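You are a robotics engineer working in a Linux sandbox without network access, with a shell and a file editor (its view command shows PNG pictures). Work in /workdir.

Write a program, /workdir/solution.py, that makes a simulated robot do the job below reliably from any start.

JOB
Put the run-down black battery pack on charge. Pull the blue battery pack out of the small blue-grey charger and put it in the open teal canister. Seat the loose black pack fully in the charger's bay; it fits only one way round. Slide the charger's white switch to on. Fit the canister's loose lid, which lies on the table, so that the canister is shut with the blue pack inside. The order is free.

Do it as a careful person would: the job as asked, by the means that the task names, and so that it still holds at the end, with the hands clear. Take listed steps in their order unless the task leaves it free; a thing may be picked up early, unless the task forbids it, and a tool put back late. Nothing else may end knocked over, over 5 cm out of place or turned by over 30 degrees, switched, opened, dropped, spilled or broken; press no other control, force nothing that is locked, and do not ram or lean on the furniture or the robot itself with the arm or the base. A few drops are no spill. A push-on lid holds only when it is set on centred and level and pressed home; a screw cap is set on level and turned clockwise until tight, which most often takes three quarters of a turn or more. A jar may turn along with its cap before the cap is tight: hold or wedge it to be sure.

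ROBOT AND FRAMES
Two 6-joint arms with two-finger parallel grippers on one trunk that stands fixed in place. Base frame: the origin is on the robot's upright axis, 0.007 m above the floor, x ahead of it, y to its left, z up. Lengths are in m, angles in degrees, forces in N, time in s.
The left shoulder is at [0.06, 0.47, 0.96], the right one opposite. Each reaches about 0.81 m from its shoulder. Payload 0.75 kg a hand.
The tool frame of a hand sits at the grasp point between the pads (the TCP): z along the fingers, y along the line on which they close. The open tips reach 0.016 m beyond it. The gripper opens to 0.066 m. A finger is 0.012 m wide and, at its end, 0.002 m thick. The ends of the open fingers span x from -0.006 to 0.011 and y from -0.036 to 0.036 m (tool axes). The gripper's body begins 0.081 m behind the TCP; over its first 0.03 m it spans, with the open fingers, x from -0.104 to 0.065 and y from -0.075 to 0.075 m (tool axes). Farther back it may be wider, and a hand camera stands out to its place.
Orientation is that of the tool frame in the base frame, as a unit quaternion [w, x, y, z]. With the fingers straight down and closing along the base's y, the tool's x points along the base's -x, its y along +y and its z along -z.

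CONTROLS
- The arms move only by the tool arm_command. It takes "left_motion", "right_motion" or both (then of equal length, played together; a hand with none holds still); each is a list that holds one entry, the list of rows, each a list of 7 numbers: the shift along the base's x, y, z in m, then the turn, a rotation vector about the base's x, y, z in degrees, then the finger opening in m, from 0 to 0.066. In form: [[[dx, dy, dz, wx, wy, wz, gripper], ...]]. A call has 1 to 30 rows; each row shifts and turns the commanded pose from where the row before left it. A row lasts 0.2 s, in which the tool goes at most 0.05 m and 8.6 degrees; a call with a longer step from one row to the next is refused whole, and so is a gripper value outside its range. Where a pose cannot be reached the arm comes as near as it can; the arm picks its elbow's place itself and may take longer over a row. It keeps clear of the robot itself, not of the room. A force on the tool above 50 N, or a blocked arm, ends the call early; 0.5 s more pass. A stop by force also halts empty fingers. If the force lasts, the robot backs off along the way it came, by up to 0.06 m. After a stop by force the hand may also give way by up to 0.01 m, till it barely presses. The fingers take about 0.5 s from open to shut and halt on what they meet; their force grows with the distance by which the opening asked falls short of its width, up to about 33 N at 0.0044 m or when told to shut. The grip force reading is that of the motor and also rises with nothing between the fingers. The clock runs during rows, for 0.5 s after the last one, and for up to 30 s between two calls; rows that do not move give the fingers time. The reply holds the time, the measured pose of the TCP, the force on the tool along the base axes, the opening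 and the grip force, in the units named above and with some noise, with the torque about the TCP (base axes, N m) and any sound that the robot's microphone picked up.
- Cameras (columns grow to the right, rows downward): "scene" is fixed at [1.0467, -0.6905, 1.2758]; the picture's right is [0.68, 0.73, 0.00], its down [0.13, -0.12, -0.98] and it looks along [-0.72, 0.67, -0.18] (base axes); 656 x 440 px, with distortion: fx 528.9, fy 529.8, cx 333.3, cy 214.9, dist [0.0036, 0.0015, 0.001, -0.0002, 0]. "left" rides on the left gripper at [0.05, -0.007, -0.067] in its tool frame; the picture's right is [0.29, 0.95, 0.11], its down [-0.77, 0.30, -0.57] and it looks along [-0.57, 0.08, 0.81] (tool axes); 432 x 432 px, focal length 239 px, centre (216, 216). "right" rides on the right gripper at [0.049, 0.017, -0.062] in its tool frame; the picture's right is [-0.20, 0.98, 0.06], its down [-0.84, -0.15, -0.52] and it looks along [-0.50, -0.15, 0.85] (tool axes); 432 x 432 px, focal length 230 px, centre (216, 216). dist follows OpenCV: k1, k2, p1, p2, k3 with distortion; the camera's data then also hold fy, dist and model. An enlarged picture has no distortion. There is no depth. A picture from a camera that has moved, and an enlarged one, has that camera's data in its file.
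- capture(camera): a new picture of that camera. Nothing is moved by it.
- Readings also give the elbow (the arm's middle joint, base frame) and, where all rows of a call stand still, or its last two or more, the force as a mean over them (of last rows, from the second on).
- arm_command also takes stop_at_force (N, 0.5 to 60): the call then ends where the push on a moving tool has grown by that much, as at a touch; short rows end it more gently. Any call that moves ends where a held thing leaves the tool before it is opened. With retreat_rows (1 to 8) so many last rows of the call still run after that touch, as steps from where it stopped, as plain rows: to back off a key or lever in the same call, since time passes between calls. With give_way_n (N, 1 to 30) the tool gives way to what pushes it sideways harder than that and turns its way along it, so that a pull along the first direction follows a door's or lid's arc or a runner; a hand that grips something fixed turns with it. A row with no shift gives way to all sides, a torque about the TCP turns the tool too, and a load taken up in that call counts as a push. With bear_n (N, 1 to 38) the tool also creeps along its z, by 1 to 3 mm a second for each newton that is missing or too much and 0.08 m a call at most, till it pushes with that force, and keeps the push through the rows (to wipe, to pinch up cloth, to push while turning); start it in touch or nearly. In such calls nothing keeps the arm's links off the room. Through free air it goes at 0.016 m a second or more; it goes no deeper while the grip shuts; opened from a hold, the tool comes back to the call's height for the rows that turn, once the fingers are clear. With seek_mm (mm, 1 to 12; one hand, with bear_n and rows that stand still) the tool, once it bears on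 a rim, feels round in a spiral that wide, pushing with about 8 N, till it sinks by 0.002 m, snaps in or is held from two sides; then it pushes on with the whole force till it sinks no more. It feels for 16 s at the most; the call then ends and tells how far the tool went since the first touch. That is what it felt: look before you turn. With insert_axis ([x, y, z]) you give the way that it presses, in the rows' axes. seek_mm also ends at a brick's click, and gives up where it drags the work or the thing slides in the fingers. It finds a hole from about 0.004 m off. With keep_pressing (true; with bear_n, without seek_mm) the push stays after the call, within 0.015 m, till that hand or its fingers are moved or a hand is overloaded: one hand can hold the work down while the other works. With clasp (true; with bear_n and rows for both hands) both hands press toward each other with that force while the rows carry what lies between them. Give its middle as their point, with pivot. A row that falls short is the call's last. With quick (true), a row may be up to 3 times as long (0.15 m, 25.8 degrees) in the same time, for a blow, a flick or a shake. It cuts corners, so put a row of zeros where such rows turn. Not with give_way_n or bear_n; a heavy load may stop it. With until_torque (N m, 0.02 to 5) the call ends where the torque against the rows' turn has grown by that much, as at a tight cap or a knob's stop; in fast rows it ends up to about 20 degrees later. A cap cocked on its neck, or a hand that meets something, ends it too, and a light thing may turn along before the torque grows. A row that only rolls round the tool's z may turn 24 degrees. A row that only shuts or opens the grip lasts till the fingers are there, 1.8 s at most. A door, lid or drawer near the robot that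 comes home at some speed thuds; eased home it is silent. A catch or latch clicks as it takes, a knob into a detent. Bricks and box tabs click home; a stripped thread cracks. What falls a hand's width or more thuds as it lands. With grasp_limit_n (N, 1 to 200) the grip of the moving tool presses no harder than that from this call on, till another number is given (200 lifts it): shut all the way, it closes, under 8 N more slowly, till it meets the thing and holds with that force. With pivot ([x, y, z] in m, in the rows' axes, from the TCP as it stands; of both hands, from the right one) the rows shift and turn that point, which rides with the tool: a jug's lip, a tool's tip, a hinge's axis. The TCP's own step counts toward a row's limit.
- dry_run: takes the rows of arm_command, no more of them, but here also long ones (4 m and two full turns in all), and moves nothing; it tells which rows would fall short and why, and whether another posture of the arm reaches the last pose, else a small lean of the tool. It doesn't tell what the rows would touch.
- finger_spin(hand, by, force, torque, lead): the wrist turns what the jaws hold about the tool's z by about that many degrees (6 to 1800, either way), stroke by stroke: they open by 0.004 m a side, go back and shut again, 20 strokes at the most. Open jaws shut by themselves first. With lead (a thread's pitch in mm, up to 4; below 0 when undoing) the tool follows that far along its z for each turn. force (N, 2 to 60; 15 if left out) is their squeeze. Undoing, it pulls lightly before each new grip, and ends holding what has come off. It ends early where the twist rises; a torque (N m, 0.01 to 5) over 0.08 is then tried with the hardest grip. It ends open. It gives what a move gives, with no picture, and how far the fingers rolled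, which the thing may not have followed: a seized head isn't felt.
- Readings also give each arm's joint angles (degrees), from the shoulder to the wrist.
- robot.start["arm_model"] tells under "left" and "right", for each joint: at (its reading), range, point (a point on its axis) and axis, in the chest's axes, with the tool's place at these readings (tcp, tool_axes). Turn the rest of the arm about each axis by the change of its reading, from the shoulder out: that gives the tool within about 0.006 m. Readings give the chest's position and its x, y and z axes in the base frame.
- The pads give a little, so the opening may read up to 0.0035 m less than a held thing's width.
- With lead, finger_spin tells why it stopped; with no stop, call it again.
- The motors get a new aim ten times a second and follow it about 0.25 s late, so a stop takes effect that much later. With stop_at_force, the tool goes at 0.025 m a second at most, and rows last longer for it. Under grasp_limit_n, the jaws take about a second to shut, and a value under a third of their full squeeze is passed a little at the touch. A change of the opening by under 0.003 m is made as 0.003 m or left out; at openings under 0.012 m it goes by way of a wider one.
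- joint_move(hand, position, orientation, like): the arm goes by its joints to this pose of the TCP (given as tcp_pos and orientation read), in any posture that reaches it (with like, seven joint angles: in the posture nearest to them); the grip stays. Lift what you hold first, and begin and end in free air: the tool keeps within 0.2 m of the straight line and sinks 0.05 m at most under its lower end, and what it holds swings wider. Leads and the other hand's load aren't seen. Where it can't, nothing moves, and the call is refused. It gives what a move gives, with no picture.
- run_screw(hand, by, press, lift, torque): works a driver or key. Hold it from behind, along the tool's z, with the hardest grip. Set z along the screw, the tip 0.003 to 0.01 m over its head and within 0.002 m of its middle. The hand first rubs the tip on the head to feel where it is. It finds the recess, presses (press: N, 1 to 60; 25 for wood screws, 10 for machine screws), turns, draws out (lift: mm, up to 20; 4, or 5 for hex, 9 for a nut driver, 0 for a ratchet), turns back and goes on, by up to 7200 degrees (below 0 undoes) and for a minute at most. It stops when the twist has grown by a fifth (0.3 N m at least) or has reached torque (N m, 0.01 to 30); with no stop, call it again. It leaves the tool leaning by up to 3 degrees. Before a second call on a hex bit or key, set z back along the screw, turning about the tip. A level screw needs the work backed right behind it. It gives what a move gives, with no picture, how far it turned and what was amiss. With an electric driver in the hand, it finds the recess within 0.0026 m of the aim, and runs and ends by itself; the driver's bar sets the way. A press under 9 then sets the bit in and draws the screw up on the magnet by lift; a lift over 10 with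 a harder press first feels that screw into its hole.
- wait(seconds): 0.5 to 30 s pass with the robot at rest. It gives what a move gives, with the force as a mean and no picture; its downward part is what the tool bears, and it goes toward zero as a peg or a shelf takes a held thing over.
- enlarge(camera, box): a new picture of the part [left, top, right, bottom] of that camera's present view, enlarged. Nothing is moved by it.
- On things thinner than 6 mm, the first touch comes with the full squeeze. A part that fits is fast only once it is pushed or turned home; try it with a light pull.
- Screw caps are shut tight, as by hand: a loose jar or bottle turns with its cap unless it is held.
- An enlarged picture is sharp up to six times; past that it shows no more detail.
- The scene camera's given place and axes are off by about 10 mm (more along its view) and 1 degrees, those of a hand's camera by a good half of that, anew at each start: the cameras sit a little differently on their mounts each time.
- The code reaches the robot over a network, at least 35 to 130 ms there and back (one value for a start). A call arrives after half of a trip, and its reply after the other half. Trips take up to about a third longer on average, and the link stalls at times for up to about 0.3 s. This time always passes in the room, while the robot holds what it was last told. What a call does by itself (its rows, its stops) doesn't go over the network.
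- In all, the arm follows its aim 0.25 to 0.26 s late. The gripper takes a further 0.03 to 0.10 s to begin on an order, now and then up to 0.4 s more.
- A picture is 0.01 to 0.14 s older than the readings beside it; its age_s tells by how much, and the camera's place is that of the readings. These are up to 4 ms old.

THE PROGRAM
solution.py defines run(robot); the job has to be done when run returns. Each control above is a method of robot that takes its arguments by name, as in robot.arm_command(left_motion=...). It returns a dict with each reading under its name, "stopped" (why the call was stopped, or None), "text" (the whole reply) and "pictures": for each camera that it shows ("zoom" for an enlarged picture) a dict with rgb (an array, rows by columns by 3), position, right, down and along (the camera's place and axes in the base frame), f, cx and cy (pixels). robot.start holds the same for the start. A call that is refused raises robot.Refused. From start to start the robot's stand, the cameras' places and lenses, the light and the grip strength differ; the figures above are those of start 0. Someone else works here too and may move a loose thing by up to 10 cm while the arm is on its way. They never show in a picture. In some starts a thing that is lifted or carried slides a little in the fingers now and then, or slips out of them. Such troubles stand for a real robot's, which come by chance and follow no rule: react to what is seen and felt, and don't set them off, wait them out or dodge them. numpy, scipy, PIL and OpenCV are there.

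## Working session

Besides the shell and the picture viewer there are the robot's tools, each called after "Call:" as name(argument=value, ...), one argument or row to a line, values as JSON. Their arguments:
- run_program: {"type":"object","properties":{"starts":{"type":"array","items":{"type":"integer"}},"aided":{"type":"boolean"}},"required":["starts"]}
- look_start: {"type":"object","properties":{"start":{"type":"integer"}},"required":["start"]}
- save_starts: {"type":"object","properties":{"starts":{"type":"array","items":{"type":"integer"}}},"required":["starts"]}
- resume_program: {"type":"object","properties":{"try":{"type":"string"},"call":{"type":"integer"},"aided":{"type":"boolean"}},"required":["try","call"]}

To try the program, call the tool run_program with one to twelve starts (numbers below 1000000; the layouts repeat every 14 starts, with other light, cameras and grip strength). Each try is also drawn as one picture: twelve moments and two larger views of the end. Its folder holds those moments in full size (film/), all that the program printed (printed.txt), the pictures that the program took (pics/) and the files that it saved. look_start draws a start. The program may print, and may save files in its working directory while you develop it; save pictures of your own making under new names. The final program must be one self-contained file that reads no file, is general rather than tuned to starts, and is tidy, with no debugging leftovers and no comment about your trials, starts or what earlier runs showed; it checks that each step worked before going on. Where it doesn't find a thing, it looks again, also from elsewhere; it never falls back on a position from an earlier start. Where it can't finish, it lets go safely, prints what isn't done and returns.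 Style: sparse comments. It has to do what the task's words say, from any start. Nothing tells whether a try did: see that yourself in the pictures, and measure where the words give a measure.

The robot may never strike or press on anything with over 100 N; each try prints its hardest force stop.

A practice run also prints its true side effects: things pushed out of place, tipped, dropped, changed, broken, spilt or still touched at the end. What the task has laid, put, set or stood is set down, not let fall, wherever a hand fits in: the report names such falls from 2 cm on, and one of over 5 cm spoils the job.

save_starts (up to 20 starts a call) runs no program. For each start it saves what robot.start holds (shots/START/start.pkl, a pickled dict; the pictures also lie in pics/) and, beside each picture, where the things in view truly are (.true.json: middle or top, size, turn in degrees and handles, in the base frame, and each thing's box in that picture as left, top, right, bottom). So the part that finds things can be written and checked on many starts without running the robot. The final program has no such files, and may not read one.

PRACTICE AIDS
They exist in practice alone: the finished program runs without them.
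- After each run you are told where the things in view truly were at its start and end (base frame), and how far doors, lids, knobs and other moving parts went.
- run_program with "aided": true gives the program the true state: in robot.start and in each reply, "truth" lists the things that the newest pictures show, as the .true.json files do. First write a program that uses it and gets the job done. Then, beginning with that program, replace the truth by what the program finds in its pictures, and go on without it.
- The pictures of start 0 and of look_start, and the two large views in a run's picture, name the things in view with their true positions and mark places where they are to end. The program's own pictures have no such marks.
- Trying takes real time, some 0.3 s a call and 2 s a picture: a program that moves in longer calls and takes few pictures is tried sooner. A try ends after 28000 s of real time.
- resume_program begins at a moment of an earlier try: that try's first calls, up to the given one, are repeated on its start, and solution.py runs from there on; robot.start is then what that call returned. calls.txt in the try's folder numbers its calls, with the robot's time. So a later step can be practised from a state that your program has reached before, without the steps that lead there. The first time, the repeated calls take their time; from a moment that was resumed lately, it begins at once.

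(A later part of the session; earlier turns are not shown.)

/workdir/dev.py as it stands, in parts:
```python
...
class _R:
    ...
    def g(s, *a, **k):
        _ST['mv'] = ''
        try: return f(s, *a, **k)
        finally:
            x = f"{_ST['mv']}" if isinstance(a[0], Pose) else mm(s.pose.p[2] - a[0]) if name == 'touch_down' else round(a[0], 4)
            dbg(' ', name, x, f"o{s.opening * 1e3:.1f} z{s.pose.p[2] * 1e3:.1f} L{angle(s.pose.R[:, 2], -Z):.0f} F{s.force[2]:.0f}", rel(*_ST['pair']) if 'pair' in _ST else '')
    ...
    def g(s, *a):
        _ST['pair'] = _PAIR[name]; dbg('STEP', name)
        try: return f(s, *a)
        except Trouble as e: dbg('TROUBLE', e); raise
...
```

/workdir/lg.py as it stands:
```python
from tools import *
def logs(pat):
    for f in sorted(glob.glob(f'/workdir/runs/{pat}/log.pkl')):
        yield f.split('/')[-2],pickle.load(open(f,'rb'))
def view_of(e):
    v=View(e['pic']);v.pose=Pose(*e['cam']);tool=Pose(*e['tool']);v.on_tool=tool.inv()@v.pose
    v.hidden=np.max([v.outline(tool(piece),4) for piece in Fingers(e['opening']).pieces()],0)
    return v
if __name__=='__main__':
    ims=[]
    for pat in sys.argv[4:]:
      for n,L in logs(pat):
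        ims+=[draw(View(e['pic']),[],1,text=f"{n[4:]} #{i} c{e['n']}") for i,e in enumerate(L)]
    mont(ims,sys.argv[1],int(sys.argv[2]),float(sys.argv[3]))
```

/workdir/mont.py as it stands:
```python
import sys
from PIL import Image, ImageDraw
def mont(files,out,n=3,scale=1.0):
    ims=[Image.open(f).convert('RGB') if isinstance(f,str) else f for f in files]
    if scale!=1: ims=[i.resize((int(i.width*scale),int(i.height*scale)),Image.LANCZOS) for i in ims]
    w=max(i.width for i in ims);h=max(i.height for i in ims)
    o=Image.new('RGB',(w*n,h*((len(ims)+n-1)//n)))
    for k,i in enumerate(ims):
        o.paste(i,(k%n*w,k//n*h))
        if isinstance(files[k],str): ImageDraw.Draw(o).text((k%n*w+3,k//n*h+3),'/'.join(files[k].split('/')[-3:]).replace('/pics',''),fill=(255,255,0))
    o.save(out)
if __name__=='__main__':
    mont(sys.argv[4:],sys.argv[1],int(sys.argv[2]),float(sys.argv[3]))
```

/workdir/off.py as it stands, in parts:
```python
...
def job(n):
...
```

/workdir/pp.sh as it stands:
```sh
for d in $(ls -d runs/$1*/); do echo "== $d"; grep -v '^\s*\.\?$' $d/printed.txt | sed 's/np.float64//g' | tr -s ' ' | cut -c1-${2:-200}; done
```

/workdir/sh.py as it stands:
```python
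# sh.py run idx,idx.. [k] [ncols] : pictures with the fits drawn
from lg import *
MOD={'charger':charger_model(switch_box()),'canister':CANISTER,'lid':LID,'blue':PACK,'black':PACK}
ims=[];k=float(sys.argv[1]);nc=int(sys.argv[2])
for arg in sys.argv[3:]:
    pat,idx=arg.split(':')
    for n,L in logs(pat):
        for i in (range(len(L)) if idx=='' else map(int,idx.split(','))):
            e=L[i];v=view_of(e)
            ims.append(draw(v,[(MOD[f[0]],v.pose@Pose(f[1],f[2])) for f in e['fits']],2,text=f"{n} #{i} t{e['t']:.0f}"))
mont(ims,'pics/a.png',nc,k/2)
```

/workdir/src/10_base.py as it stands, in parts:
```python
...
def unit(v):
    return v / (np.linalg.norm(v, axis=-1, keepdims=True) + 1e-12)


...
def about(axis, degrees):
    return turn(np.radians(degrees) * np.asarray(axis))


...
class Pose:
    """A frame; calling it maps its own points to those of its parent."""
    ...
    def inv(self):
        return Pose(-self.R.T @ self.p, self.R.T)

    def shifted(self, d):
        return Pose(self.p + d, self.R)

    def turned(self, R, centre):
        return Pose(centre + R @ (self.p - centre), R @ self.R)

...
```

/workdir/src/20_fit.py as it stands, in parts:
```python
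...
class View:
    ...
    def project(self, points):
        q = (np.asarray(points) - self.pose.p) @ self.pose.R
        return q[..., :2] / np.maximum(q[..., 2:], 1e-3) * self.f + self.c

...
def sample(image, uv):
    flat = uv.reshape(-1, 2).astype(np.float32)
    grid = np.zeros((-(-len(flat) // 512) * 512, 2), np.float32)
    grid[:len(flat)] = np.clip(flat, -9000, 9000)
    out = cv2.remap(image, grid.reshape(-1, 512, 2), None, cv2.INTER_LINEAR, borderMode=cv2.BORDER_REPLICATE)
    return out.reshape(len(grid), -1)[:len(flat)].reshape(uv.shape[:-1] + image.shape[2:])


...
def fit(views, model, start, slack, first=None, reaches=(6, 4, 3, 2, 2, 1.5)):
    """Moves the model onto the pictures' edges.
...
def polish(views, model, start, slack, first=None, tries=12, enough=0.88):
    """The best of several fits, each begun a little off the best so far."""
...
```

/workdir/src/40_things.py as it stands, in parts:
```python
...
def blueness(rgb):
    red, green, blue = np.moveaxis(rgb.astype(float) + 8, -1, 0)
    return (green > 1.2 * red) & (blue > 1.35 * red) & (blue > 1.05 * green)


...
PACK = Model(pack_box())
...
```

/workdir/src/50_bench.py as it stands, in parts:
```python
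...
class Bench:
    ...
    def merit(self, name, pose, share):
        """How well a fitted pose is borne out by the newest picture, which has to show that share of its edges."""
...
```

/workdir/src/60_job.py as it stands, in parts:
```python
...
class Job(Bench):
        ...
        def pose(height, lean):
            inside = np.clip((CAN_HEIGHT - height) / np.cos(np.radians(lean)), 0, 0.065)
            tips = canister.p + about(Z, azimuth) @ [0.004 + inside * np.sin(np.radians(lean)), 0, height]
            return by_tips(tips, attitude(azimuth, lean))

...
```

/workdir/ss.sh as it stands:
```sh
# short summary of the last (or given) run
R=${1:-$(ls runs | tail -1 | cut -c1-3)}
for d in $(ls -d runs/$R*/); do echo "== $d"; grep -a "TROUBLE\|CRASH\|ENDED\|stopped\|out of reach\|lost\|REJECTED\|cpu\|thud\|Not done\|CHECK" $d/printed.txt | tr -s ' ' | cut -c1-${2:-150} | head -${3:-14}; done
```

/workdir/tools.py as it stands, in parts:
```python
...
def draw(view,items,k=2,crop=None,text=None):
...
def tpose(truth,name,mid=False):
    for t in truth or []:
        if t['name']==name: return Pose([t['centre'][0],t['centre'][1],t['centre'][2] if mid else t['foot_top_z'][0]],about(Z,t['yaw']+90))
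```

Call:
run_program(
  starts=[15,3,4,7],
  aided=true,
)

```text
start 15: the program ran to its end; ended at 271 s after 130 calls; force stops 0; side effects: none; picture: runs/026_start15/film.png
truly, at the start (base frame, m): battery charger middle [0.59, -0.219, 0.911], turned -96.0 degrees; blue battery pack middle [0.61, -0.221, 0.941], turned -96.0 degrees; canister middle [0.468, -0.045, 0.96], turned -96.0 degrees; black battery pack middle [0.423, -0.259, 0.907], turned -95.0 degrees; charger bay top [0.61, -0.221, 0.926], turned -96.0 degrees; charger switch middle [0.56, -0.228, 0.929], slid to 0.0 (shut 0.0, open 0.014); wooden word sign middle [0.642, 0.509, 0.943], turned -109.0 degrees; battery charger cord middle [0.553, -0.43, 0.904]
truly, at the end (base frame, m): battery charger middle [0.572, -0.222, 0.911], turned -97.0 degrees; canister middle [0.468, -0.045, 0.96], turned -97.0 degrees; black battery pack middle [0.591, -0.225, 0.941], turned -97.0 degrees; charger bay top [0.591, -0.225, 0.926], turned -97.0 degrees; charger switch middle [0.541, -0.245, 0.929], slid to 0.014 (shut 0.0, open 0.014); wooden word sign middle [0.642, 0.509, 0.943], turned -109.0 degrees; battery charger cord middle [0.543, -0.433, 0.904]; battery charger plug middle [0.604, -0.543, 0.932], turned -96.0 degrees
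truly, parts that move: charger switch slides from 0 (shut) to 14 (open) mm: 0 at the start, 0 to 14 on the way, 14 at the end; pig spring turns from -25 (shut) to 25 (open) degrees: -0 at the start, -0 to -0 on the way, -0 at the end; yellow pig body turns from -22 (shut) to 22 (open) degrees: 0 at the start, 0 to 0 on the way, 0 at the end
                                                                                                                                                                                                                                                                                                                                                                                                                                                                                                                                                                                                                                                                                                                                                                                                                                                                                                                                                                                                                                                                                                                                                                                                                                                                                                                                                                                                                                                                                                                                                                                                                                                                                                                                                                                                                                                                                                                                                                                                                                                                                                                                        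                                                                                                                                                                                                                                                                                                                                                                                                                                                          .

start 3: the program ran to its end; ended at 239 s after 96 calls; force stops 0; side effects: none; picture: runs/026_start3/film.png
truly, at the start (base frame, m): battery charger middle [0.594, -0.115, 0.922], turned -86.0 degrees; blue battery pack middle [0.614, -0.114, 0.952], turned -86.0 degrees; canister middle [0.443, 0.035, 0.971], turned -86.0 degrees; black battery pack middle [0.414, -0.192, 0.918], turned -80.0 degrees; charger bay top [0.614, -0.114, 0.937], turned -86.0 degrees; charger switch middle [0.567, -0.129, 0.94], slid to 0.0 (shut 0.0, open 0.014); wooden word sign middle [0.485, 0.64, 0.947], turned -64.0 degrees; battery charger cord middle [0.596, -0.329, 0.915]; battery charger plug middle [0.667, -0.431, 0.943], turned -86.0 degrees
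truly, at the end (base frame, m): battery charger middle [0.585, -0.119, 0.922], turned -87.0 degrees; blue battery pack middle [0.482, -0.217, 0.918], turned -76.0 degrees; canister middle [0.443, 0.035, 0.971], turned -86.0 degrees; black battery pack middle [0.414, -0.192, 0.918], turned -80.0 degrees; charger bay top [0.605, -0.119, 0.937], turned -87.0 degrees; charger switch middle [0.558, -0.133, 0.94], slid to 0.0 (shut 0.0, open 0.014); wooden word sign middle [0.485, 0.64, 0.947], turned -64.0 degrees; lid middle [0.614, 0.024, 0.925], turned -73.0 degrees
truly, parts that move: charger switch slides from 0 (shut) to 14 (open) mm: 0 at the start, 0 to 0 on the way, 0 at the end; pig spring turns from -25 (shut) to 25 (open) degrees: -0 at the start, -0 to -0 on the way, -0 at the end; yellow pig body turns from -22 (shut) to 22 (open) degrees: 0 at the start, 0 to 0 on the way, 0 at the end
                                                                                                                                                                                                                                                                                                                                                                                                                                                                                                                                                                                                                                                                                                                                                                                                                                                                                                                                                                                                                                                                                                                                                                                                                                                                                                                                                                                                                                                                                                                                            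                                                                                                                                                                                                                                                                                                                                                                                                                                                                                                                                                                                                                                                                                                                                                                                                                                                                                                                                                                                                                                                      .

start 4: the program ran to its end; ended at 63 s after 33 calls; force stops 0; side effects: spare battery is still touched; picture: runs/026_start4/film.png
truly, at the start (base frame, m): battery charger middle [0.611, -0.273, 0.918], turned -95.0 degrees; blue battery pack middle [0.631, -0.274, 0.947], turned -95.0 degrees; canister middle [0.485, -0.101, 0.966], turned -95.0 degrees; black battery pack middle [0.44, -0.34, 0.914], turned -110.0 degrees; charger bay top [0.631, -0.274, 0.933], turned -95.0 degrees; charger switch middle [0.582, -0.282, 0.936], slid to 0.0 (shut 0.0, open 0.014)
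truly, at the end (base frame, m): battery charger middle [0.599, -0.277, 0.918], turned -95.0 degrees; blue battery pack middle [0.496, -0.283, 1.038], turned -94.0 degrees; canister middle [0.485, -0.101, 0.966], turned -95.0 degrees; black battery pack middle [0.44, -0.34, 0.914], turned -110.0 degrees; charger bay top [0.619, -0.279, 0.933], turned -95.0 degrees; charger switch middle [0.57, -0.287, 0.936], slid to 0.0 (shut 0.0, open 0.014); battery charger cord middle [0.572, -0.488, 0.911]; lid middle [0.673, -0.112, 0.921], turned -149.0 degrees; cactus middle [0.825, -0.243, 0.978], turned 48.0 degrees; bookend middle [0.778, -0.463, 0.984], turned 149.0 degrees; pen pot middle [0.82, -0.089, 0.945], turned 67.0 degrees
truly, parts that move: charger switch slides from 0 (shut) to 14 (open) mm: 0 at the start, 0 to 0 on the way, 0 at the end
                                                                                                                                                                                                                                                                                                                                                                                                                                                                                                                                                                                                                                                                                                                                                                                                                                                                                                                                                                                                                                                                                                                                                                                                                                                                                                                                                                                                                                                                                                                                                                                                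                                                                                                                                                                                                                                                                                                                                                                                                                                                                                                                                                                                                                                                                                                                                                                                                                                                                                                                                                                                                  .

start 7: the program ran to its end; ended at 215 s after 121 calls; force stops 0; side effects: tin/cap is still touched; picture: runs/026_start7/film.png
truly, at the start (base frame, m): battery charger middle [0.563, 0.176, 0.925], turned -92.0 degrees; blue battery pack middle [0.583, 0.175, 0.955], turned -92.0 degrees; canister middle [0.428, 0.341, 0.974], turned -92.0 degrees; black battery pack middle [0.365, 0.126, 0.921], turned -84.0 degrees; charger bay top [0.583, 0.175, 0.94], turned -92.0 degrees; charger switch middle [0.534, 0.165, 0.943], slid to 0.0 (shut 0.0, open 0.014)
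truly, at the end (base frame, m): battery charger middle [0.55, 0.183, 0.925], turned -93.0 degrees; canister middle [0.427, 0.341, 0.974], turned -91.0 degrees; black battery pack middle [0.57, 0.182, 0.955], turned -93.0 degrees; charger bay top [0.57, 0.182, 0.94], turned -93.0 degrees; charger switch middle [0.521, 0.159, 0.943], slid to 0.014 (shut 0.0, open 0.014); lid middle [0.591, 0.382, 0.976], turned -121.0 degrees; book middle [0.809, 0.145, 1.019], turned -75.0 degrees; battery charger cord middle [0.538, -0.033, 0.918]
truly, parts that move: charger switch slides from 0 (shut) to 14 (open) mm: 0 at the start, 0 to 14 on the way, 14 at the end
                                                                                                                                                                                                                                                                                                                                                                                                                                                                                                                                                                                                                                                                                                                                                                                                                                                                                                                                                                                                                                                                                                                                                                                                                                                                                                                                                                                                                                                                                                                                                                                                                                                                                                                                                                                                     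                                                                                                                                                                                                                                                                                                                                                                                                                                                                                                                                                                                                                                                                                                                                                                                             .
```

```bash
cd /workdir && ./ss.sh 026 170 20
```

```text
== runs/026_start15/
[140|72] TROUBLE the black pack does not snap in
[173|95] !! heard: click | stopped in row 5 (right hand): the held thing left the tool; the commanded pose is now the measured one
[256|127] look#24 : canis 1.00/49 REJECTED
[271|130] cpu 13.1 pics 25
== runs/026_start3/
[117|51] TROUBLE cannot find the blue
[176|72] TROUBLE cannot find the blue
[235|94] TROUBLE cannot find the blue
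[239|96] ENDED gave up
[239|96] cpu 26.9 pics 32
== runs/026_start4/
[52|27] TROUBLE there is no room for the hand
[56|29] TROUBLE there is no room for the hand
[60|31] TROUBLE there is no room for the hand
[63|33] ENDED gave up
[63|33] cpu 10.1 pics 7
== runs/026_start7/
[124|68] TROUBLE the black pack does not snap in
[189|104] TROUBLE the way is not clear
[196|107] !! stopped in row 5 (left hand): the held thing left the tool; the commanded pose is now the measured one
[196|107] TROUBLE the arm was stopped
[210|119] TROUBLE the way is not clear
[215|121] ENDED gave up
[215|121] cpu 14.7 pics 25
```

```bash
cd /workdir && ./pp.sh 026_start15 150 | sed -n '15,130p'
```

```text
[36|18] look#3 : HELD 0.84 d[-1.3 0.3 1.3] r[0.5 0.7 0.3] tilt 1/2
[36|18] STEP stow_blue
[41|20] look#4 black : HELD 0.98 d[-1.1 0.2 -0.3] r[ 0.1 -1.5 0.2] tilt 1/3
[46|23] touch_down 0.9 o41.4 z910.4 L32 F10 [ 32 -148 -49] yaw 11 tilt 1/0 @[468 -45 960]
[47|24] grip 0.066 o65.5 z910.5 L32 F10 [ 32 -148 -53] yaw 11 tilt 0/0 @[468 -45 960]
[50|25] lift 0.04 o66.1 z954.3 L33 F-8 [ 32 -148 -53] yaw 11 tilt 0/0 @[468 -45 960]
[64|29] look#5 blue : blue 0.99/0[4 0 4] black 0.86/4[ 1 -1 0]
[68|31] settle [ 0 0 -1] o45.2 z928.4 L8 F6 [ 32 -148 -53] yaw 11 tilt 0/0 @[468 -45 960]
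[69|32] grip 0 o22.9 z928.4 L8 F4 [ 32 -148 -53] yaw 11 tilt 0/0 @[468 -45 960]
[71|33] lift 0.015 o22.9 z939.5 L8 F-9 [ 32 -150 -42] yaw 11 tilt 0/0 @[468 -45 960]
[71|34] look#6 : HELD 0.99 d[-0.2 -0.1 0.1] r[ 0.2 -0.6 -0.2] tilt 1/0
[77|36] look#7 canister : HELD 0.97 d[-0.7 -0. 0.4] r[ 0.3 0.6 -0.1] tilt 16/16 canis 1.00/1[0 0 0] lid 0.96/1[0 1 0]
[83|40] settle [-1 -2 3][ 0 0 -10][ 0 0 -2] o22.9 z991.1 L14 F-6 [2 4 8] yaw -24 tilt 6/0 @[468 -45 960]
[86|42] grip 0.0279 o27.7 z964.7 L14 F6 [ 4 6 -49] yaw -32 tilt 0/0 @[468 -44 960]
[91|44] grip 0.066 o65.9 z1091.9 L22 F3 [ 4 6 -49] yaw -32 tilt 0/0 @[468 -44 960]
[91|45] look#8 canister : canis 0.99/0[ 0 -1 0] lid 0.97/0[0 1 0] black 0.92/3[ 1 -2 1]
[91|45] STEP seat_black
[108|49] look#9 black : black 0.89/1[-1 0 0]
[111|51] look#10 black : charg 0.88/5[1 0 3] black 0.91/1[1 0 3]
[113|53] look#11 black : charg 0.89/1[1 1 3] black 0.95/0[1 0 3]
[116|55] settle [0 1 1] o65.9 z922.1 L30 F5 [-80 -34 -4] yaw -7 tilt 0/0 @[ 589 -220 911]
[117|56] grip 0 o44.8 z922.0 L30 F8 [-80 -34 -4] yaw -7 tilt 0/0 @[ 589 -220 911]
[119|57] lift 0.015 o44.8 z936.2 L30 F-10 [-80 -34 10] yaw -7 tilt 0/0 @[ 589 -220 911]
[119|58] look#12 : HELD 0.96 d[-0. -0. 0.4] r[ 0.1 -0.7 0.1] tilt 1/0 charg 0.87/3[1 1 2]
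[124|60] look#13 charger : HELD 0.96 d[-0.9 -0. 1.4] r[ 0.3 -0.5 -0. ] tilt 1/1 charg 0.99/1[0 1 1]
[125|62] look#14 charger : HELD 0.98 d[-0.3 -0. 0.3] r[-0.4 0.2 0.2] tilt 0/1 charg 0.98/0[0 1 1]
[126|63] settle [ 0 0 -2] o44.8 z965.1 L38 F-0 [20 2 42] yaw 0 tilt 9/0 @[ 589 -220 911]
[130|66] touch_down -4.0 o44.8 z957.2 L39 F9 [21 0 34] yaw 0 tilt 9/0 @[ 589 -220 911]
[132|67] pressmove 4 [-0.5 -1. -0.5] o44.8 L38.1 F[18. 11. 2.] [16 -2 33] yaw 1 tilt 9/0 @[ 587 -221 911]
[134|68] pressmove 4 [-2. -1.5 0.3] o44.8 L30.7 F[-19. -12. 2.] [20 0 31] yaw 0 tilt 1/0 @[ 586 -221 911]
[136|69] bear 9 o44.8 z954.8 L30 F9 [19 0 31] yaw 0 tilt 1/0 @[ 586 -221 911]
[137|70] bear 15 o44.8 z954.7 L30 F16 [19 -1 31] yaw 0 tilt 0/0 @[ 586 -221 911]
[138|71] bear 21 o44.8 z954.5 L29 F20 [19 -1 30] yaw -1 tilt 0/0 @[ 583 -222 911]
[140|72] bear 0 o44.8 z954.9 L28 F-2 [20 0 31] yaw -1 tilt 0/0 @[ 582 -222 911]
[140|72] TROUBLE the black pack does not snap in
[141|73] grip 0 o44.8 z954.9 L28 F-3 [20 0 31] yaw -1 tilt 0/0 @[ 582 -222 911]
[143|74] lift 0.03 o44.8 z985.0 L28 F-8 [20 0 61] yaw -1 tilt 0/0 @[ 582 -222 911]
[143|74] STEP seat_black
[143|75] look#15 charger : HELD 0.91 d[ 0.2 0. -0.3] r[-0.1 0.1 -0.2] tilt 3/0 charg 0.98/0[0 1 1]
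[144|77] look#16 charger : HELD 0.96 d[0. 0. 0.1] r[-0.2 -0.2 -0. ] tilt 1/3 charg 0.98/0[0 1 1]
[146|78] settle [-1 0 0] o44.8 z966.7 L39 F-1 [19 2 44] yaw 1 tilt 11/0 @[ 582 -222 911]
[149|81] touch_down -4.2 o44.8 z956.5 L39 F8 [20 2 34] yaw 0 tilt 11/0 @[ 582 -222 911]
[151|82] pressmove 4 [-1. -0.3 0.1] o44.8 L38.6 F[19. 11. 2.] [16 -2 34] yaw 0 tilt 11/0 @[ 580 -223 911]
[154|83] pressmove 4 [-2.6 -1.1 0.1] o44.8 L30.7 F[-18. -12. 2.] [20 1 31] yaw 1 tilt 0/0 @[ 578 -223 911]
[155|84] bear 9 o44.8 z953.8 L30 F10 [19 0 31] yaw 1 tilt 0/0 @[ 578 -223 911]
[156|85] bear 15 o44.8 z953.8 L30 F20 [19 0 31] yaw 1 tilt 1/0 @[ 577 -223 911]
[157|86] !! heard: snap
[157|86] bear 21 o44.8 z952.5 L28 F19 [19 -1 30] yaw -1 tilt 0/0 @[ 574 -224 911]
[159|87] bear 0 o44.8 z952.2 L28 F-2 [20 0 30] yaw -1 tilt 0/0 @[ 573 -224 911]
[160|88] grip 0.066 o65.9 z952.8 L28 F-2 [20 0 30] yaw 0 tilt 0/0 @[ 573 -224 911]
[163|89] lift 0.04 o65.9 z993.5 L28 F-9 [20 0 30] yaw 0 tilt 0/0 @[ 573 -224 911]
[163|90] look#17 charger : charg 0.94/0[1 1 1]
[163|90] STEP switch_on
[168|92] look#18 charger : charg 0.89/1[1 1 1] lid 0.85/2[-1 0 1]
[171|94] settle [1 0 1] o58.0 z935.5 L36 F7 [-28 -12 18] now 0.0 tilt None/0 @[ 573 -224 911]
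[173|95] !! heard: click | stopped in row 5 (right hand): the held thing left the tool; the commanded pose is now the measured one
[174|96] grip 0.045 o45.4 z938.4 L36 F-2 [-28 -27 18] now 0.014 tilt None/0 @[ 572 -222 911]
[177|97] lift 0.04 o45.4 z993.8 L38 F-9 [-28 -27 18] now 0.014 tilt None/0 @[ 572 -222 911]
[178|98] grip 0.066 o66.1 z994.2 L38 F-9 [-28 -27 18] now 0.014 tilt None/0 @[ 572 -222 911]
[178|99] look#19 charger : charg 0.90/19[1 0 0] lid 0.88/2[0 1 1]
[178|99] STEP shut_canister
[195|104] look#20 lid : lid 0.93/2[0 1 0]
[198|106] settle [-1 0 -2] o41.9 z934.1 L48 F-0 [168 34 -46] yaw 9 tilt 0/0 @[468 -44 960]
[199|107] grip 0 o19.6 z934.1 L48 F2 [167 34 -45] yaw 9 tilt 0/0 @[468 -44 960]
[201|108] lift 0.015 o19.4 z938.6 L47 F-8 [167 32 -41] yaw 9 tilt 1/0 @[468 -44 960]
[201|109] look#21 : HELD 0.89 d[ 1.2 -0.2 -1. ] r[-0. 1.5 -0. ] tilt 1/1
[208|111] look#22 canister : HELD 0.89 d[ 0.1 0.3 -0.1] r[ 0. -0.1 0. ] tilt 1/1
[226|115] look#23 canister : HELD 0.89 d[-0.1 0.1 0.2] r[0. 0.2 0. ] tilt 17/17 canis 0.90/5[0 0 0] charg 0.87/6[1 0 0]
[248|121] settle [2 0 0][ 0 1 -1] o19.4 z1072.0 L46 F-8 [-2 1 92] yaw 16 tilt 1/0 @[468 -45 960]
[250|122] touch_down 3.2 o19.4 z1059.3 L47 F7 [-1 2 79] yaw 16 tilt 6/0 @[468 -45 960]
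[251|123] !! heard: snap
[251|123] bear 6 o19.4 z1055.5 L46 F10 [-1 1 76] yaw 16 tilt 2/1 @[467 -44 960]
[252|124] bear 0 o19.4 z1055.4 L46 F-2 [-1 1 76] yaw 16 tilt 2/1 @[467 -44 960]
[254|125] grip 0.066 o66.1 z1055.4 L46 F2 [ 0 0 75] yaw 16 tilt 0/0 @[468 -45 960]
[256|126] lift 0.04 o66.1 z1093.7 L47 F-7 [ 0 0 75] yaw 16 tilt 0/0 @[468 -45 960]
[256|127] look#24 : canis 1.00/49 REJECTED
[271|130] cpu 13.1 pics 25
```

```bash
cd /workdir && cat > an3.py <<'E'
from tools import *
for f in sorted(glob.glob(f'runs/{sys.argv[1]}*/fol.pkl')):
    print(f)
    for e in pickle.load(open(f,'rb')):
        if e['press'] and np.all(e['path'][-1]==e['q0']):
            d=e['q']-e['q0'];J=e['J'];r=unit((e['T'][0]-e['pts'][1])*[1,1,0])
            print(e['n'],e['press'],'dq',np.degrees(d).round(2),'lead',np.degrees(e['aim']-e['q']).round(2),'Jz',J[2].round(2),'dr %.1f'%(r@(J[:3]@d)*1e3))
E
python3 an3.py 026; ./pp.sh 026_start7 150 | sed -n '/STEP seat_black/,$p' | grep -v "^.*settle.*o65" | head -90
```

```text
runs/026_start15/fol.pkl
13 16 dq [-0.16 -0.03 -0.18  0.65  0.54 -0.06] lead [-0.02  1.97  1.59  1.32  1.2   0.11] Jz [ 0.   -0.62 -0.38 -0.06 -0.08 -0.  ] dr -1.3
68 9 dq [-0.03  0.16 -0.44  0.35  0.69  0.12] lead [-0.15  0.54  0.2   1.06  0.75 -0.5 ] Jz [ 0.   -0.59 -0.38 -0.06 -0.07 -0.  ] dr -0.6
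69 15 dq [-0.14  0.03 -0.2   0.59  0.39 -0.1 ] lead [-0.05  1.44  0.53  1.66  1.69 -0.28] Jz [ 0.   -0.59 -0.37 -0.06 -0.07 -0.  ] dr -0.7
70 21 dq [-0.14 -0.05 -0.22  0.92  1.02 -0.25] lead [-0.04  2.29  1.11  2.09  1.71 -0.13] Jz [ 0.   -0.59 -0.37 -0.06 -0.07 -0.  ] dr -2.8
83 9 dq [-0.04 -0.09  0.04  0.27  0.34  0.01] lead [-0.15  0.77 -0.28  1.24  0.99 -0.57] Jz [ 0.   -0.58 -0.37 -0.06 -0.07 -0.  ] dr -1.3
84 15 dq [-0.21 -0.1  -0.04  0.84  0.31 -0.4 ] lead [ 0.02  1.54  0.37  1.5   1.66 -0.17] Jz [ 0.   -0.58 -0.37 -0.06 -0.07 -0.  ] dr -1.2
85 21 dq [-0.17 -0.01 -0.16  1.29  0.98 -0.66] lead [-0.02  2.2   1.05  1.79  1.64  0.1 ] Jz [ 0.   -0.58 -0.37 -0.06 -0.07 -0.  ] dr -3.0
122 6 dq [-0.06  0.1   0.24 -0.01  0.4   0.18] lead [-0.01  0.25  0.25 -0.19  0.45 -0.59] Jz [ 0.   -0.58 -0.43  0.05 -0.12 -0.  ] dr -1.6
runs/026_start3/fol.pkl
15 16 dq [-0.08 -0.38  0.42  0.49  0.52 -0.05] lead [-0.08  2.78  0.51  2.59  2.11 -0.08] Jz [ 0.   -0.68 -0.41 -0.08 -0.09  0.  ] dr -2.7
runs/026_start4/fol.pkl
16 16 dq [-0.03 -0.24  0.25  0.24  0.31  0.31] lead [ 0.22  2.16  1.13  1.28  1.87 -0.35] Jz [ 0.   -0.63 -0.39 -0.05 -0.09  0.  ] dr -1.8
runs/026_start7/fol.pkl
16 16 dq [-0.14 -0.22  0.37  0.46 -0.33 -0.35] lead [0.06 1.72 1.48 1.53 1.75 0.41] Jz [-0.   -0.61 -0.39 -0.05 -0.08  0.  ] dr -0.5
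64 9 dq [-0.01  0.04 -0.1   0.07  0.16  0.05] lead [0.23 0.99 0.19 0.84 1.51 0.06] Jz [-0.   -0.58 -0.38 -0.05 -0.07  0.  ] dr -0.1
65 15 dq [ 0.01  0.01 -0.06  0.01  0.18 -0.15] lead [0.2  1.77 0.71 1.6  2.16 0.25] Jz [-0.   -0.58 -0.38 -0.05 -0.07  0.  ] dr -0.4
66 21 dq [-0.06 -0.07  0.03  0.24  0.33  0.05] lead [0.27 2.6  1.19 2.09 2.69 0.06] Jz [-0.   -0.58 -0.38 -0.05 -0.07  0.  ] dr -1.3
78 9 dq [-0.08 -0.03  0.02  0.29 -0.01  0.06] lead [0.3  0.59 0.18 0.62 1.3  0.02] Jz [-0.   -0.58 -0.38 -0.05 -0.07  0.  ] dr -0.1
79 15 dq [-0.09  0.03 -0.11  0.44  0.24  0.54] lead [ 0.3   1.28  0.88  1.17  1.73 -0.46] Jz [-0.   -0.58 -0.38 -0.05 -0.07  0.  ] dr -0.5
80 21 dq [-0.16 -0.06 -0.06  0.75  0.51 -0.74] lead [0.37 2.13 1.39 1.52 2.13 0.82] Jz [-0.   -0.58 -0.37 -0.05 -0.07  0.  ] dr -1.7
[90|46] STEP seat_black
[98|49] look#11 black : black 0.99/4[-4 -2 5]
[101|51] settle [ 1 0 -2] o66.0 z935.6 L30 F5 [-189 -62 -4] yaw 9 tilt 0/0 @[557 178 925]
[102|52] grip 0 o45.2 z935.5 L30 F5 [-189 -62 -4] yaw 9 tilt 0/0 @[557 178 925]
[104|53] lift 0.015 o45.2 z952.4 L30 F-10 [-189 -61 13] yaw 9 tilt 1/0 @[557 178 925]
[104|54] look#12 : HELD 0.98 d[-0.8 -0. 2.8] r[ 0.3 -1. -0.5] tilt 1/1
[108|56] look#13 charger : HELD 1.00 d[-0.9 0. 1.4] r[-0.3 1.9 0.1] tilt 2/1 charg 0.98/2[-4 -1 5]
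[110|58] look#14 charger : HELD 1.00 d[0. 0. 0.3] r[-0.2 -0.2 -0.1] tilt 0/1 charg 0.95/1[-4 -1 5]
[112|60] settle [ 0 -1 -4][ 0 0 -1] o45.2 z983.0 L36 F-0 [20 -2 43] yaw 0 tilt 7/0 @[557 178 925]
[114|62] touch_down -3.1 o45.2 z975.2 L36 F-1 [21 -3 35] yaw 0 tilt 7/0 @[557 178 925]
[116|63] pressmove 4 [-1.2 -1.2 1.9] o45.2 L36.7 F[11. -9. 1.] [15 0 37] yaw -1 tilt 8/0 @[556 179 925]
[119|64] pressmove 4 [-3.6 1.6 2.3] o45.2 L28.5 F[-20. 14. 5.] [17 1 34] yaw -1 tilt 2/0 @[556 179 925]
[120|65] bear 9 o45.2 z974.8 L28 F12 [17 1 34] yaw -1 tilt 2/0 @[556 179 925]
[121|66] bear 15 o45.2 z974.8 L28 F20 [16 1 34] yaw -1 tilt 2/0 @[556 179 925]
[122|67] bear 21 o45.2 z974.6 L28 F24 [15 2 34] yaw -1 tilt 2/0 @[556 179 925]
[124|68] bear 0 o45.2 z975.3 L28 F4 [14 2 35] yaw 0 tilt 2/0 @[556 179 925]
[124|68] TROUBLE the black pack does not snap in
[125|69] grip 0 o45.2 z975.2 L28 F3 [14 2 35] yaw 0 tilt 2/0 @[556 179 925]
[127|70] lift 0.03 o45.2 z1004.1 L27 F-10 [13 2 63] yaw 0 tilt 3/0 @[556 179 925]
[127|70] STEP seat_black
[127|71] look#15 charger : HELD 1.00 d[ 0.1 -0. -0.4] r[-0. 0.1 -0.1] tilt 2/3 charg 0.95/3[-3 -2 4]
[129|73] look#16 charger : HELD 1.00 d[-0. 0. 0.2] r[-0.1 -0.1 -0.1] tilt 1/2 charg 0.97/1[-3 -2 4]
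[130|74] settle [0 0 0] o45.2 z983.1 L36 F0 [20 -1 43] yaw -1 tilt 7/0 @[556 179 925]
[132|76] touch_down -3.9 o45.2 z973.7 L36 F-5 [20 0 34] yaw -1 tilt 7/0 @[556 179 925]
[134|77] pressmove 4 [-1.6 0.9 -1.1] o45.2 L36.4 F[ 19. -14. 3.] [17 3 33] yaw -1 tilt 8/0 @[553 180 925]
[136|78] pressmove 4 [-3.4 2.5 -0. ] o45.2 L28.4 F[-22. 16. 1.] [21 -1 30] yaw 0 tilt 2/0 @[551 182 926]
[138|79] bear 9 o45.2 z970.8 L28 F9 [21 0 31] yaw 0 tilt 2/0 @[551 181 925]
[139|80] bear 15 o45.2 z970.5 L28 F16 [20 0 31] yaw 1 tilt 2/0 @[551 181 925]
[140|81] !! heard: snap
[140|81] bear 21 o45.1 z970.2 L27 F18 [19 0 30] yaw 0 tilt 0/0 @[551 182 925]
[142|82] bear 0 o45.1 z970.4 L27 F1 [20 0 30] yaw 0 tilt 0/0 @[550 182 925]
[143|83] grip 0.066 o66.0 z970.5 L27 F-1 [20 0 30] yaw 0 tilt 0/0 @[550 182 925]
[146|84] lift 0.04 o66.0 z1009.3 L28 F-9 [20 0 30] yaw 0 tilt 0/0 @[550 182 925]
[146|85] look#17 charger : charg 0.94/2[-4 -2 4]
[146|85] STEP switch_on
[150|87] look#18 charger : charg 0.93/5[-4 -1 3]
[154|89] settle [-1 1 -1] o56.9 z950.4 L35 F7 [-28 -12 18] now 0.0 tilt None/0 @[550 182 925]
[155|90] !! heard: click
[157|91] grip 0.045 o44.9 z950.7 L35 F-1 [-28 -26 18] now 0.014 tilt None/0 @[550 183 925]
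[160|92] lift 0.04 o44.9 z988.1 L35 F-5 [-28 -26 18] now 0.014 tilt None/0 @[550 183 925]
[162|93] grip 0.066 o65.9 z988.3 L35 F-9 [-28 -26 18] now 0.014 tilt None/0 @[550 183 925]
[162|94] look#19 charger : charg 0.90/11[-4 -2 3]
[162|94] STEP shut_canister
[182|98] look#20 lid : lid 0.94/2[-4 0 3]
[186|101] settle [ 2 -1 3][1 0 0] o41.9 z954.5 L30 F7 [178 48 -46] yaw -30 tilt 0/0 @[427 341 974]
[188|102] grip 0 o20.2 z954.3 L30 F2 [177 48 -46] yaw -30 tilt 0/0 @[427 341 974]
[189|103] lift 0.015 o20.2 z967.5 L30 F-10 [175 48 -33] yaw -30 tilt 0/0 @[427 341 974]
[189|104] look#21 : HELD 0.90 d[0.5 0.7 0.2] r[-0.3 -0.6 -0.2] tilt 1/0
[189|104] TROUBLE the way is not clear
[191|105] grip 0 o20.2 z967.5 L30 F-11 [175 48 -33] yaw -30 tilt 0/0 @[427 341 974]
[194|106] lift 0.03 o20.2 z997.4 L30 F-10 [175 47 -3] yaw -30 tilt 0/0 @[427 341 974]
[194|106] STEP shut_canister
[196|107] !! stopped in row 5 (left hand): the held thing left the tool; the commanded pose is now the measured one
[196|107] TROUBLE the arm was stopped
[198|108] grip 0 o0.0 z1065.7 L31 F0 [163 46 -46] yaw -29 tilt 0/0 @[427 341 974]
[199|109] grip 0.066 o65.9 z1065.5 L30 F-6 [163 46 -46] yaw -29 tilt 0/0 @[427 341 974]
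[201|110] lift 0.03 o65.9 z1111.0 L32 F-10 [163 46 -46] yaw -29 tilt 0/0 @[427 341 974]
[201|110] STEP shut_canister
[201|111] look#22 lid : canis 0.92/8[-4 -1 2] charg 0.83/5[-5 -1 3] lid 0.94/2[-4 -2 3]
[205|114] look#23 lid : lid 0.95/2[-4 -2 3]
[208|116] settle [0 0 1] o42.8 z954.6 L30 F7 [163 46 -46] yaw -29 tilt 0/0 @[427 341 974]
[209|117] grip 0 o19.9 z953.9 L30 F8 [162 45 -46] yaw -30 tilt 0/0 @[427 341 974]
[210|118] lift 0.015 o19.9 z970.8 L30 F-10 [163 45 -29] yaw -30 tilt 0/0 @[427 341 974]
[210|119] look#24 : HELD 0.90 d[ 0.5 0.6 -0. ] r[-0.5 -0.8 -0.3] tilt 1/0
[210|119] TROUBLE the way is not clear
[212|120] grip 0 o19.9 z970.8 L30 F-10 [163 45 -29] yaw -30 tilt 0/0 @[427 341 974]
[215|121] lift 0.03 o19.9 z1001.3 L30 F-11 [163 44 2] yaw -30 tilt 0/0 @[427 341 974]
[215|121] ENDED gave up
[215|121] cpu 14.7 pics 25
```

```bash
cd /workdir; ./pp.sh 026_start3 150 | sed -n '/STEP stow/,$p' | head -16;  ./pp.sh 026_start4 150 | sed -n '/pop/,$p' | head -12; python3 sh.py 0.9 4 026_start3:6,7,8 026_start4:5
```

```text
[41|21] STEP stow_blue
[47|23] look#5 black : HELD 0.85 d[-1.6 0.1 -2.8] r[-0.2 -8.2 0.1] tilt 8/7 charg 0.72/1[ 9 6 -4]
[50|25] look#6 black : HELD 0.85 d[-0.1 -0. -0.2] r[ 0.2 -0. 0.1] tilt 1/2 charg 0.86/6[10 6 0]
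[52|27] look#7 black : HELD 0.86 d[ 0.2 -0. 0.1] r[ 0.2 -0. 0.1] tilt 0/2 charg 0.78/1[10 5 0]
[56|29] touch_down 4.6 o41.6 z918.2 L46 F9 [ 20 -254 -51] yaw 10 tilt 2/0 @[443 35 971]
[58|30] grip 0.066 o64.5 z918.7 L46 F7 [ 21 -254 -53] yaw 10 tilt 0/0 @[443 35 971]
[61|31] lift 0.04 o65.6 z962.1 L47 F-9 [ 21 -254 -53] yaw 10 tilt 0/0 @[443 35 971]
[76|35] look#8 blue : black 0.83/5[6 6 2]
[91|39] look#9 blue : charg 0.84/11[ 8 5 -2] lid 0.98/3[ 7 8 -2] black 0.90/3[ 7 6 -2]
[94|41] look#10 blue : charg 0.84/2[ 8 6 -2] black 0.92/1[ 7 6 -2]
[98|43] look#11 blue : canis 0.96/5[ 5 4 -1] charg 0.88/2[ 8 6 -1] black 0.91/0[ 7 5 -1]
[101|45] look#12 blue : black 0.95/5[ 7 6 -1]
[106|47] look#13 blue : charg 0.84/3[ 8 6 -1] lid 0.98/1[ 6 8 -1] black 0.93/0[ 8 6 -1]
[112|49] look#14 blue : 
[117|51] look#15 blue : canis 0.96/1[ 5 4 -1] charg 0.86/6[ 8 7 -1] lid 0.97/3[ 6 8 -1]
[117|51] TROUBLE cannot find the blue
[43|23] !! heard: pop
[43|23] bear 0 o41.0 z941.6 L20 F-3 [24 0 34] yaw 0 tilt 12/0 @[ 599 -277 918]
[46|24] lift 0.03 o41.0 z970.3 L20 F-10 [25 0 63] yaw 0 tilt 12/0 @[ 599 -277 918]
[46|25] look#5 : HELD 0.77 d[ 0.6 0.6 -3.5] r[ 0.2 -4.7 0.6] tilt 5/12
[46|25] STEP stow_blue
[52|27] look#6 black : HELD 0.73 d[ 0. 0.6 -0.8] r[-1.8 0.3 1.6] tilt 1/6
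[52|27] TROUBLE there is no room for the hand
[53|28] grip 0 o40.9 z946.7 L25 F6 [ 28 -182 -11] yaw 1 tilt 6/0 @[ 485 -101 966]
[56|29] lift 0.03 o40.9 z972.0 L25 F-11 [ 27 -181 14] yaw 1 tilt 7/0 @[ 485 -101 966]
[56|29] STEP stow_blue
[56|29] TROUBLE there is no room for the hand
[57|30] grip 0 o40.9 z972.0 L25 F-9 [ 27 -181 15] yaw 1 tilt 7/0 @[ 485 -101 966]
```

View /workdir/pics/a.png

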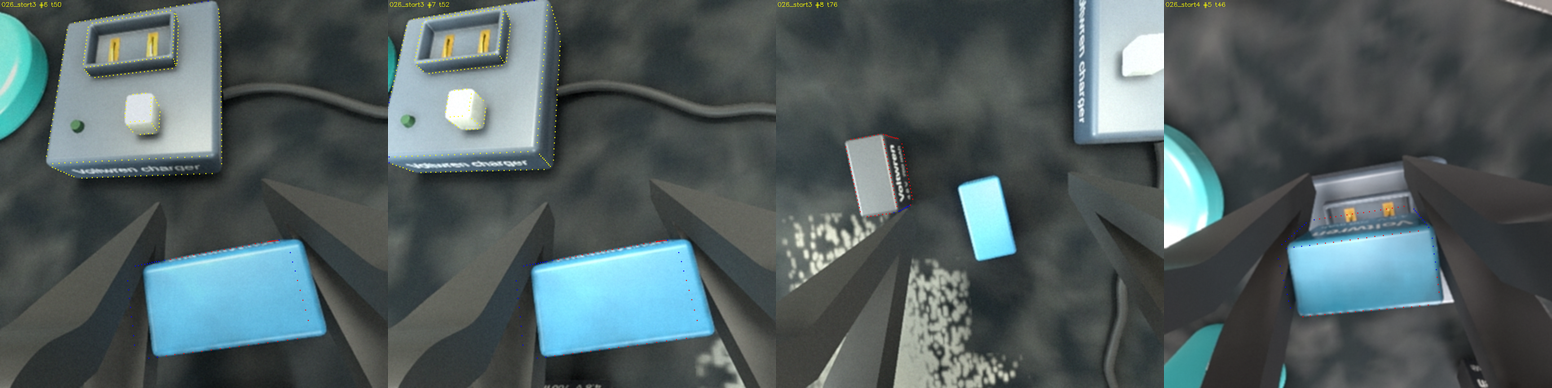

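```bash
cd /workdir && cat > t12.py <<'E'
from lg import *
from off import job
j=job(3)
for n,L in logs('026_start3'):
    for i in (8,9,10):
        e=L[i];v=j.view=view_of(e);P=tpose(e['truth'],'blue battery pack').shifted([.007,.007,0])
        f=polish(v,PACK,P,j.SLACK);b=PACK.parts[0]
        grid = np.dstack([*np.meshgrid(*[np.linspace(-0.65, 0.65, 9)] * 2), np.ones((9, 9))]);top=v.project(f(b.mid+b.half*grid))
        print(i,f.score,f.count,f.p-P.p,j.merit('blue',f,.3),sample(v.rgb,top).mean((0,1)),blueness(sample(v.rgb,top)).mean())
E
python3 t12.py
```

```text
8 0.9768260016705349 66.0 [ 0.0003 -0.0012  0.003 ] 0 [161.2222 247.8148 254.2963] 0.14814814814814814
9 0.9912504526756892 66.6 [-0.0047  0.0006  0.0055] 0 [253.6914 254.5679 254.5062] 0.0
10 0.949542043194518 68.0 [-0.0004 -0.0019  0.0042] 0 [243.9753 254.4198 254.4568] 0.0
```

```bash
cd /workdir && cat > t13.py <<'E'
from lg import *
ims=[]
for pat,idx in(('026_start3',(4,5,6)),('026_start4',(5,6)),('026_start15',(3,6,14)),('026_start7',(14,)),('025_start3',(6,))):
  for n,L in logs(pat):
    for i in idx:
        e=L[i];v=view_of(e);f0=e['fits'][0];tool=Pose(*e['tool']);v.pose=tool.inv()@v.pose;g=v.pose@Pose(f0[1],f0[2]);v.hidden[:]=0
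        slack=[0.003,0.001,0.003,2,8,2]
        mid=g([0,0,.015])
        starts=[g.turned(about(Y,a),mid).shifted([dx,0,dz]) for a in(-8,0,8) for dx in(-.004,0,.004) for dz in(-.004,0,.004)]
        a=polish(v,PACK,g,slack);f=polish(v,PACK,g,slack,max((fit(v,PACK,g,slack,s) for s in starts),key=lambda f:f.score))
        t=[t for t in e['truth'] if t['name'].startswith(f0[0])][0]
        print(n,i,'old %.2f tilt %.0f'%(f0[3],(tool@g).tilt),'polish %.2f %.0f'%(a.score,(tool@a).tilt),'multi %.2f %.0f'%(f.score,(tool@f).tilt),'true',t.get('tilt'),(f(np.array([0,0,.015]))*1e3).round(1),(mid*1e3).round(1))
        ims.append(draw(v,[(PACK,f)],2,crop=560,text=f'{n} {i}'))
mont(ims,'pics/a.png',5,0.55)
E
python3 t13.py
```

```text
026_start3 4 old 0.73 tilt 4 polish 0.52 4 multi 0.62 3 true 4 [-12.9  -3.8 -15.4] [-11.1  -4.4 -15.4]
026_start3 5 old 0.85 tilt 8 polish 0.62 9 multi 0.62 9 true 7 [-11.2  -4.  -16.7] [-11.   -4.4 -16.7]
026_start3 6 old 0.85 tilt 1 polish 0.62 1 multi 0.62 1 true 2 [-11.1  -4.  -16.9] [-11.1  -4.3 -16.9]
026_start4 5 old 0.77 tilt 5 polish 0.65 6 multi 0.65 7 true 12 [-16.4  -0.2 -14.3] [-14.6  -1.5 -14.9]
026_start4 6 old 0.73 tilt 1 polish 0.76 4 multi 0.77 4 true 6 [-18.   -0.6 -14.6] [-14.6  -1.2 -15.8]
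026_start15 3 old 0.84 tilt 1 polish 0.89 2 multi 0.87 2 true 2 [-16.7  -0.6 -13.5] [-17.   -0.6 -12.9]
026_start15 6 old 0.99 tilt 1 polish 0.96 1 multi 0.96 1 true 0 [-12.4  -0.4  19.7] [-12.3  -0.4  19.7]
026_start15 14 old 0.98 tilt 0 polish 0.92 1 multi 0.91 1 true 1 [-4.  -0.1 14.4] [-4.   0.9 14.6]
026_start7 14 old 1.00 tilt 0 polish 0.94 2 multi 0.97 0 true 1 [-3.5  0.6 14. ] [-3.8 -0.2 14.2]
025_start3 6 old 0.58 tilt 1 polish 0.63 6 multi 0.69 9 true 8 [-11.8  -1.7 -18.3] [-11.6  -3.3 -17.3]
```

View /workdir/pics/a.png

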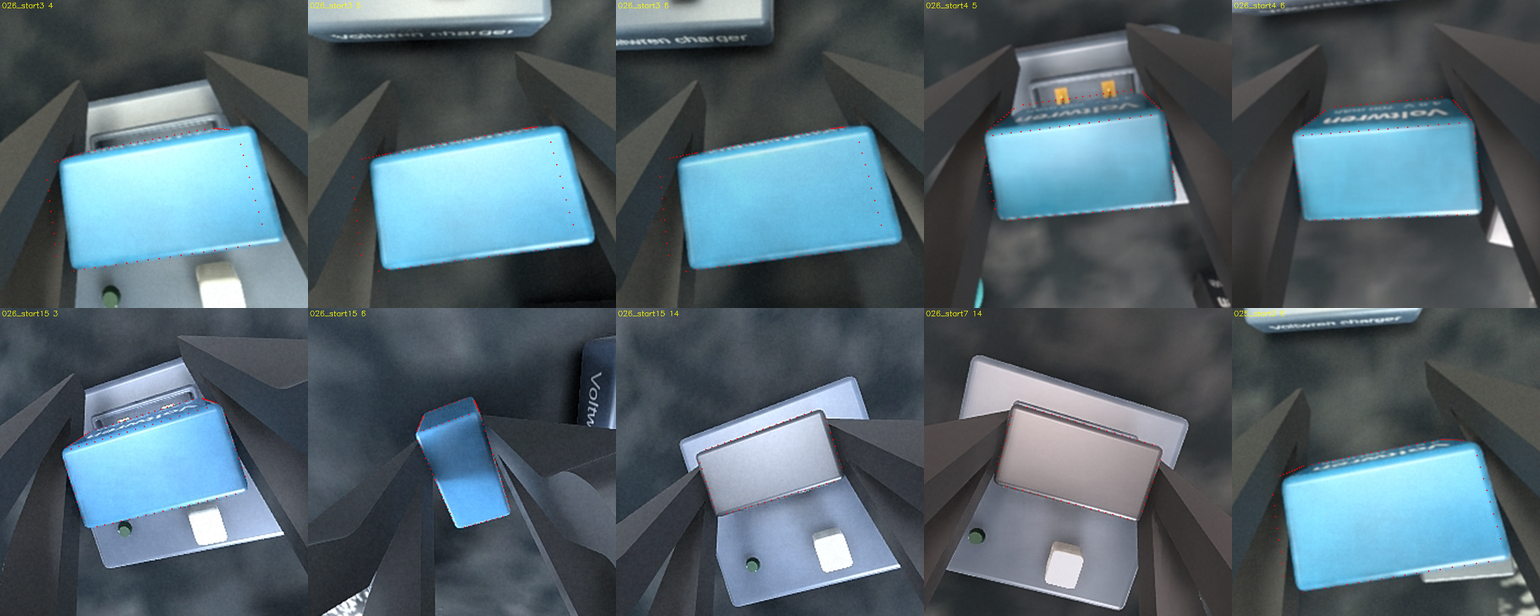

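```bash
cd /workdir; python3 sh.py 0.7 5 026_start15:8,19,22,23,24
```

```text
(no output)
```

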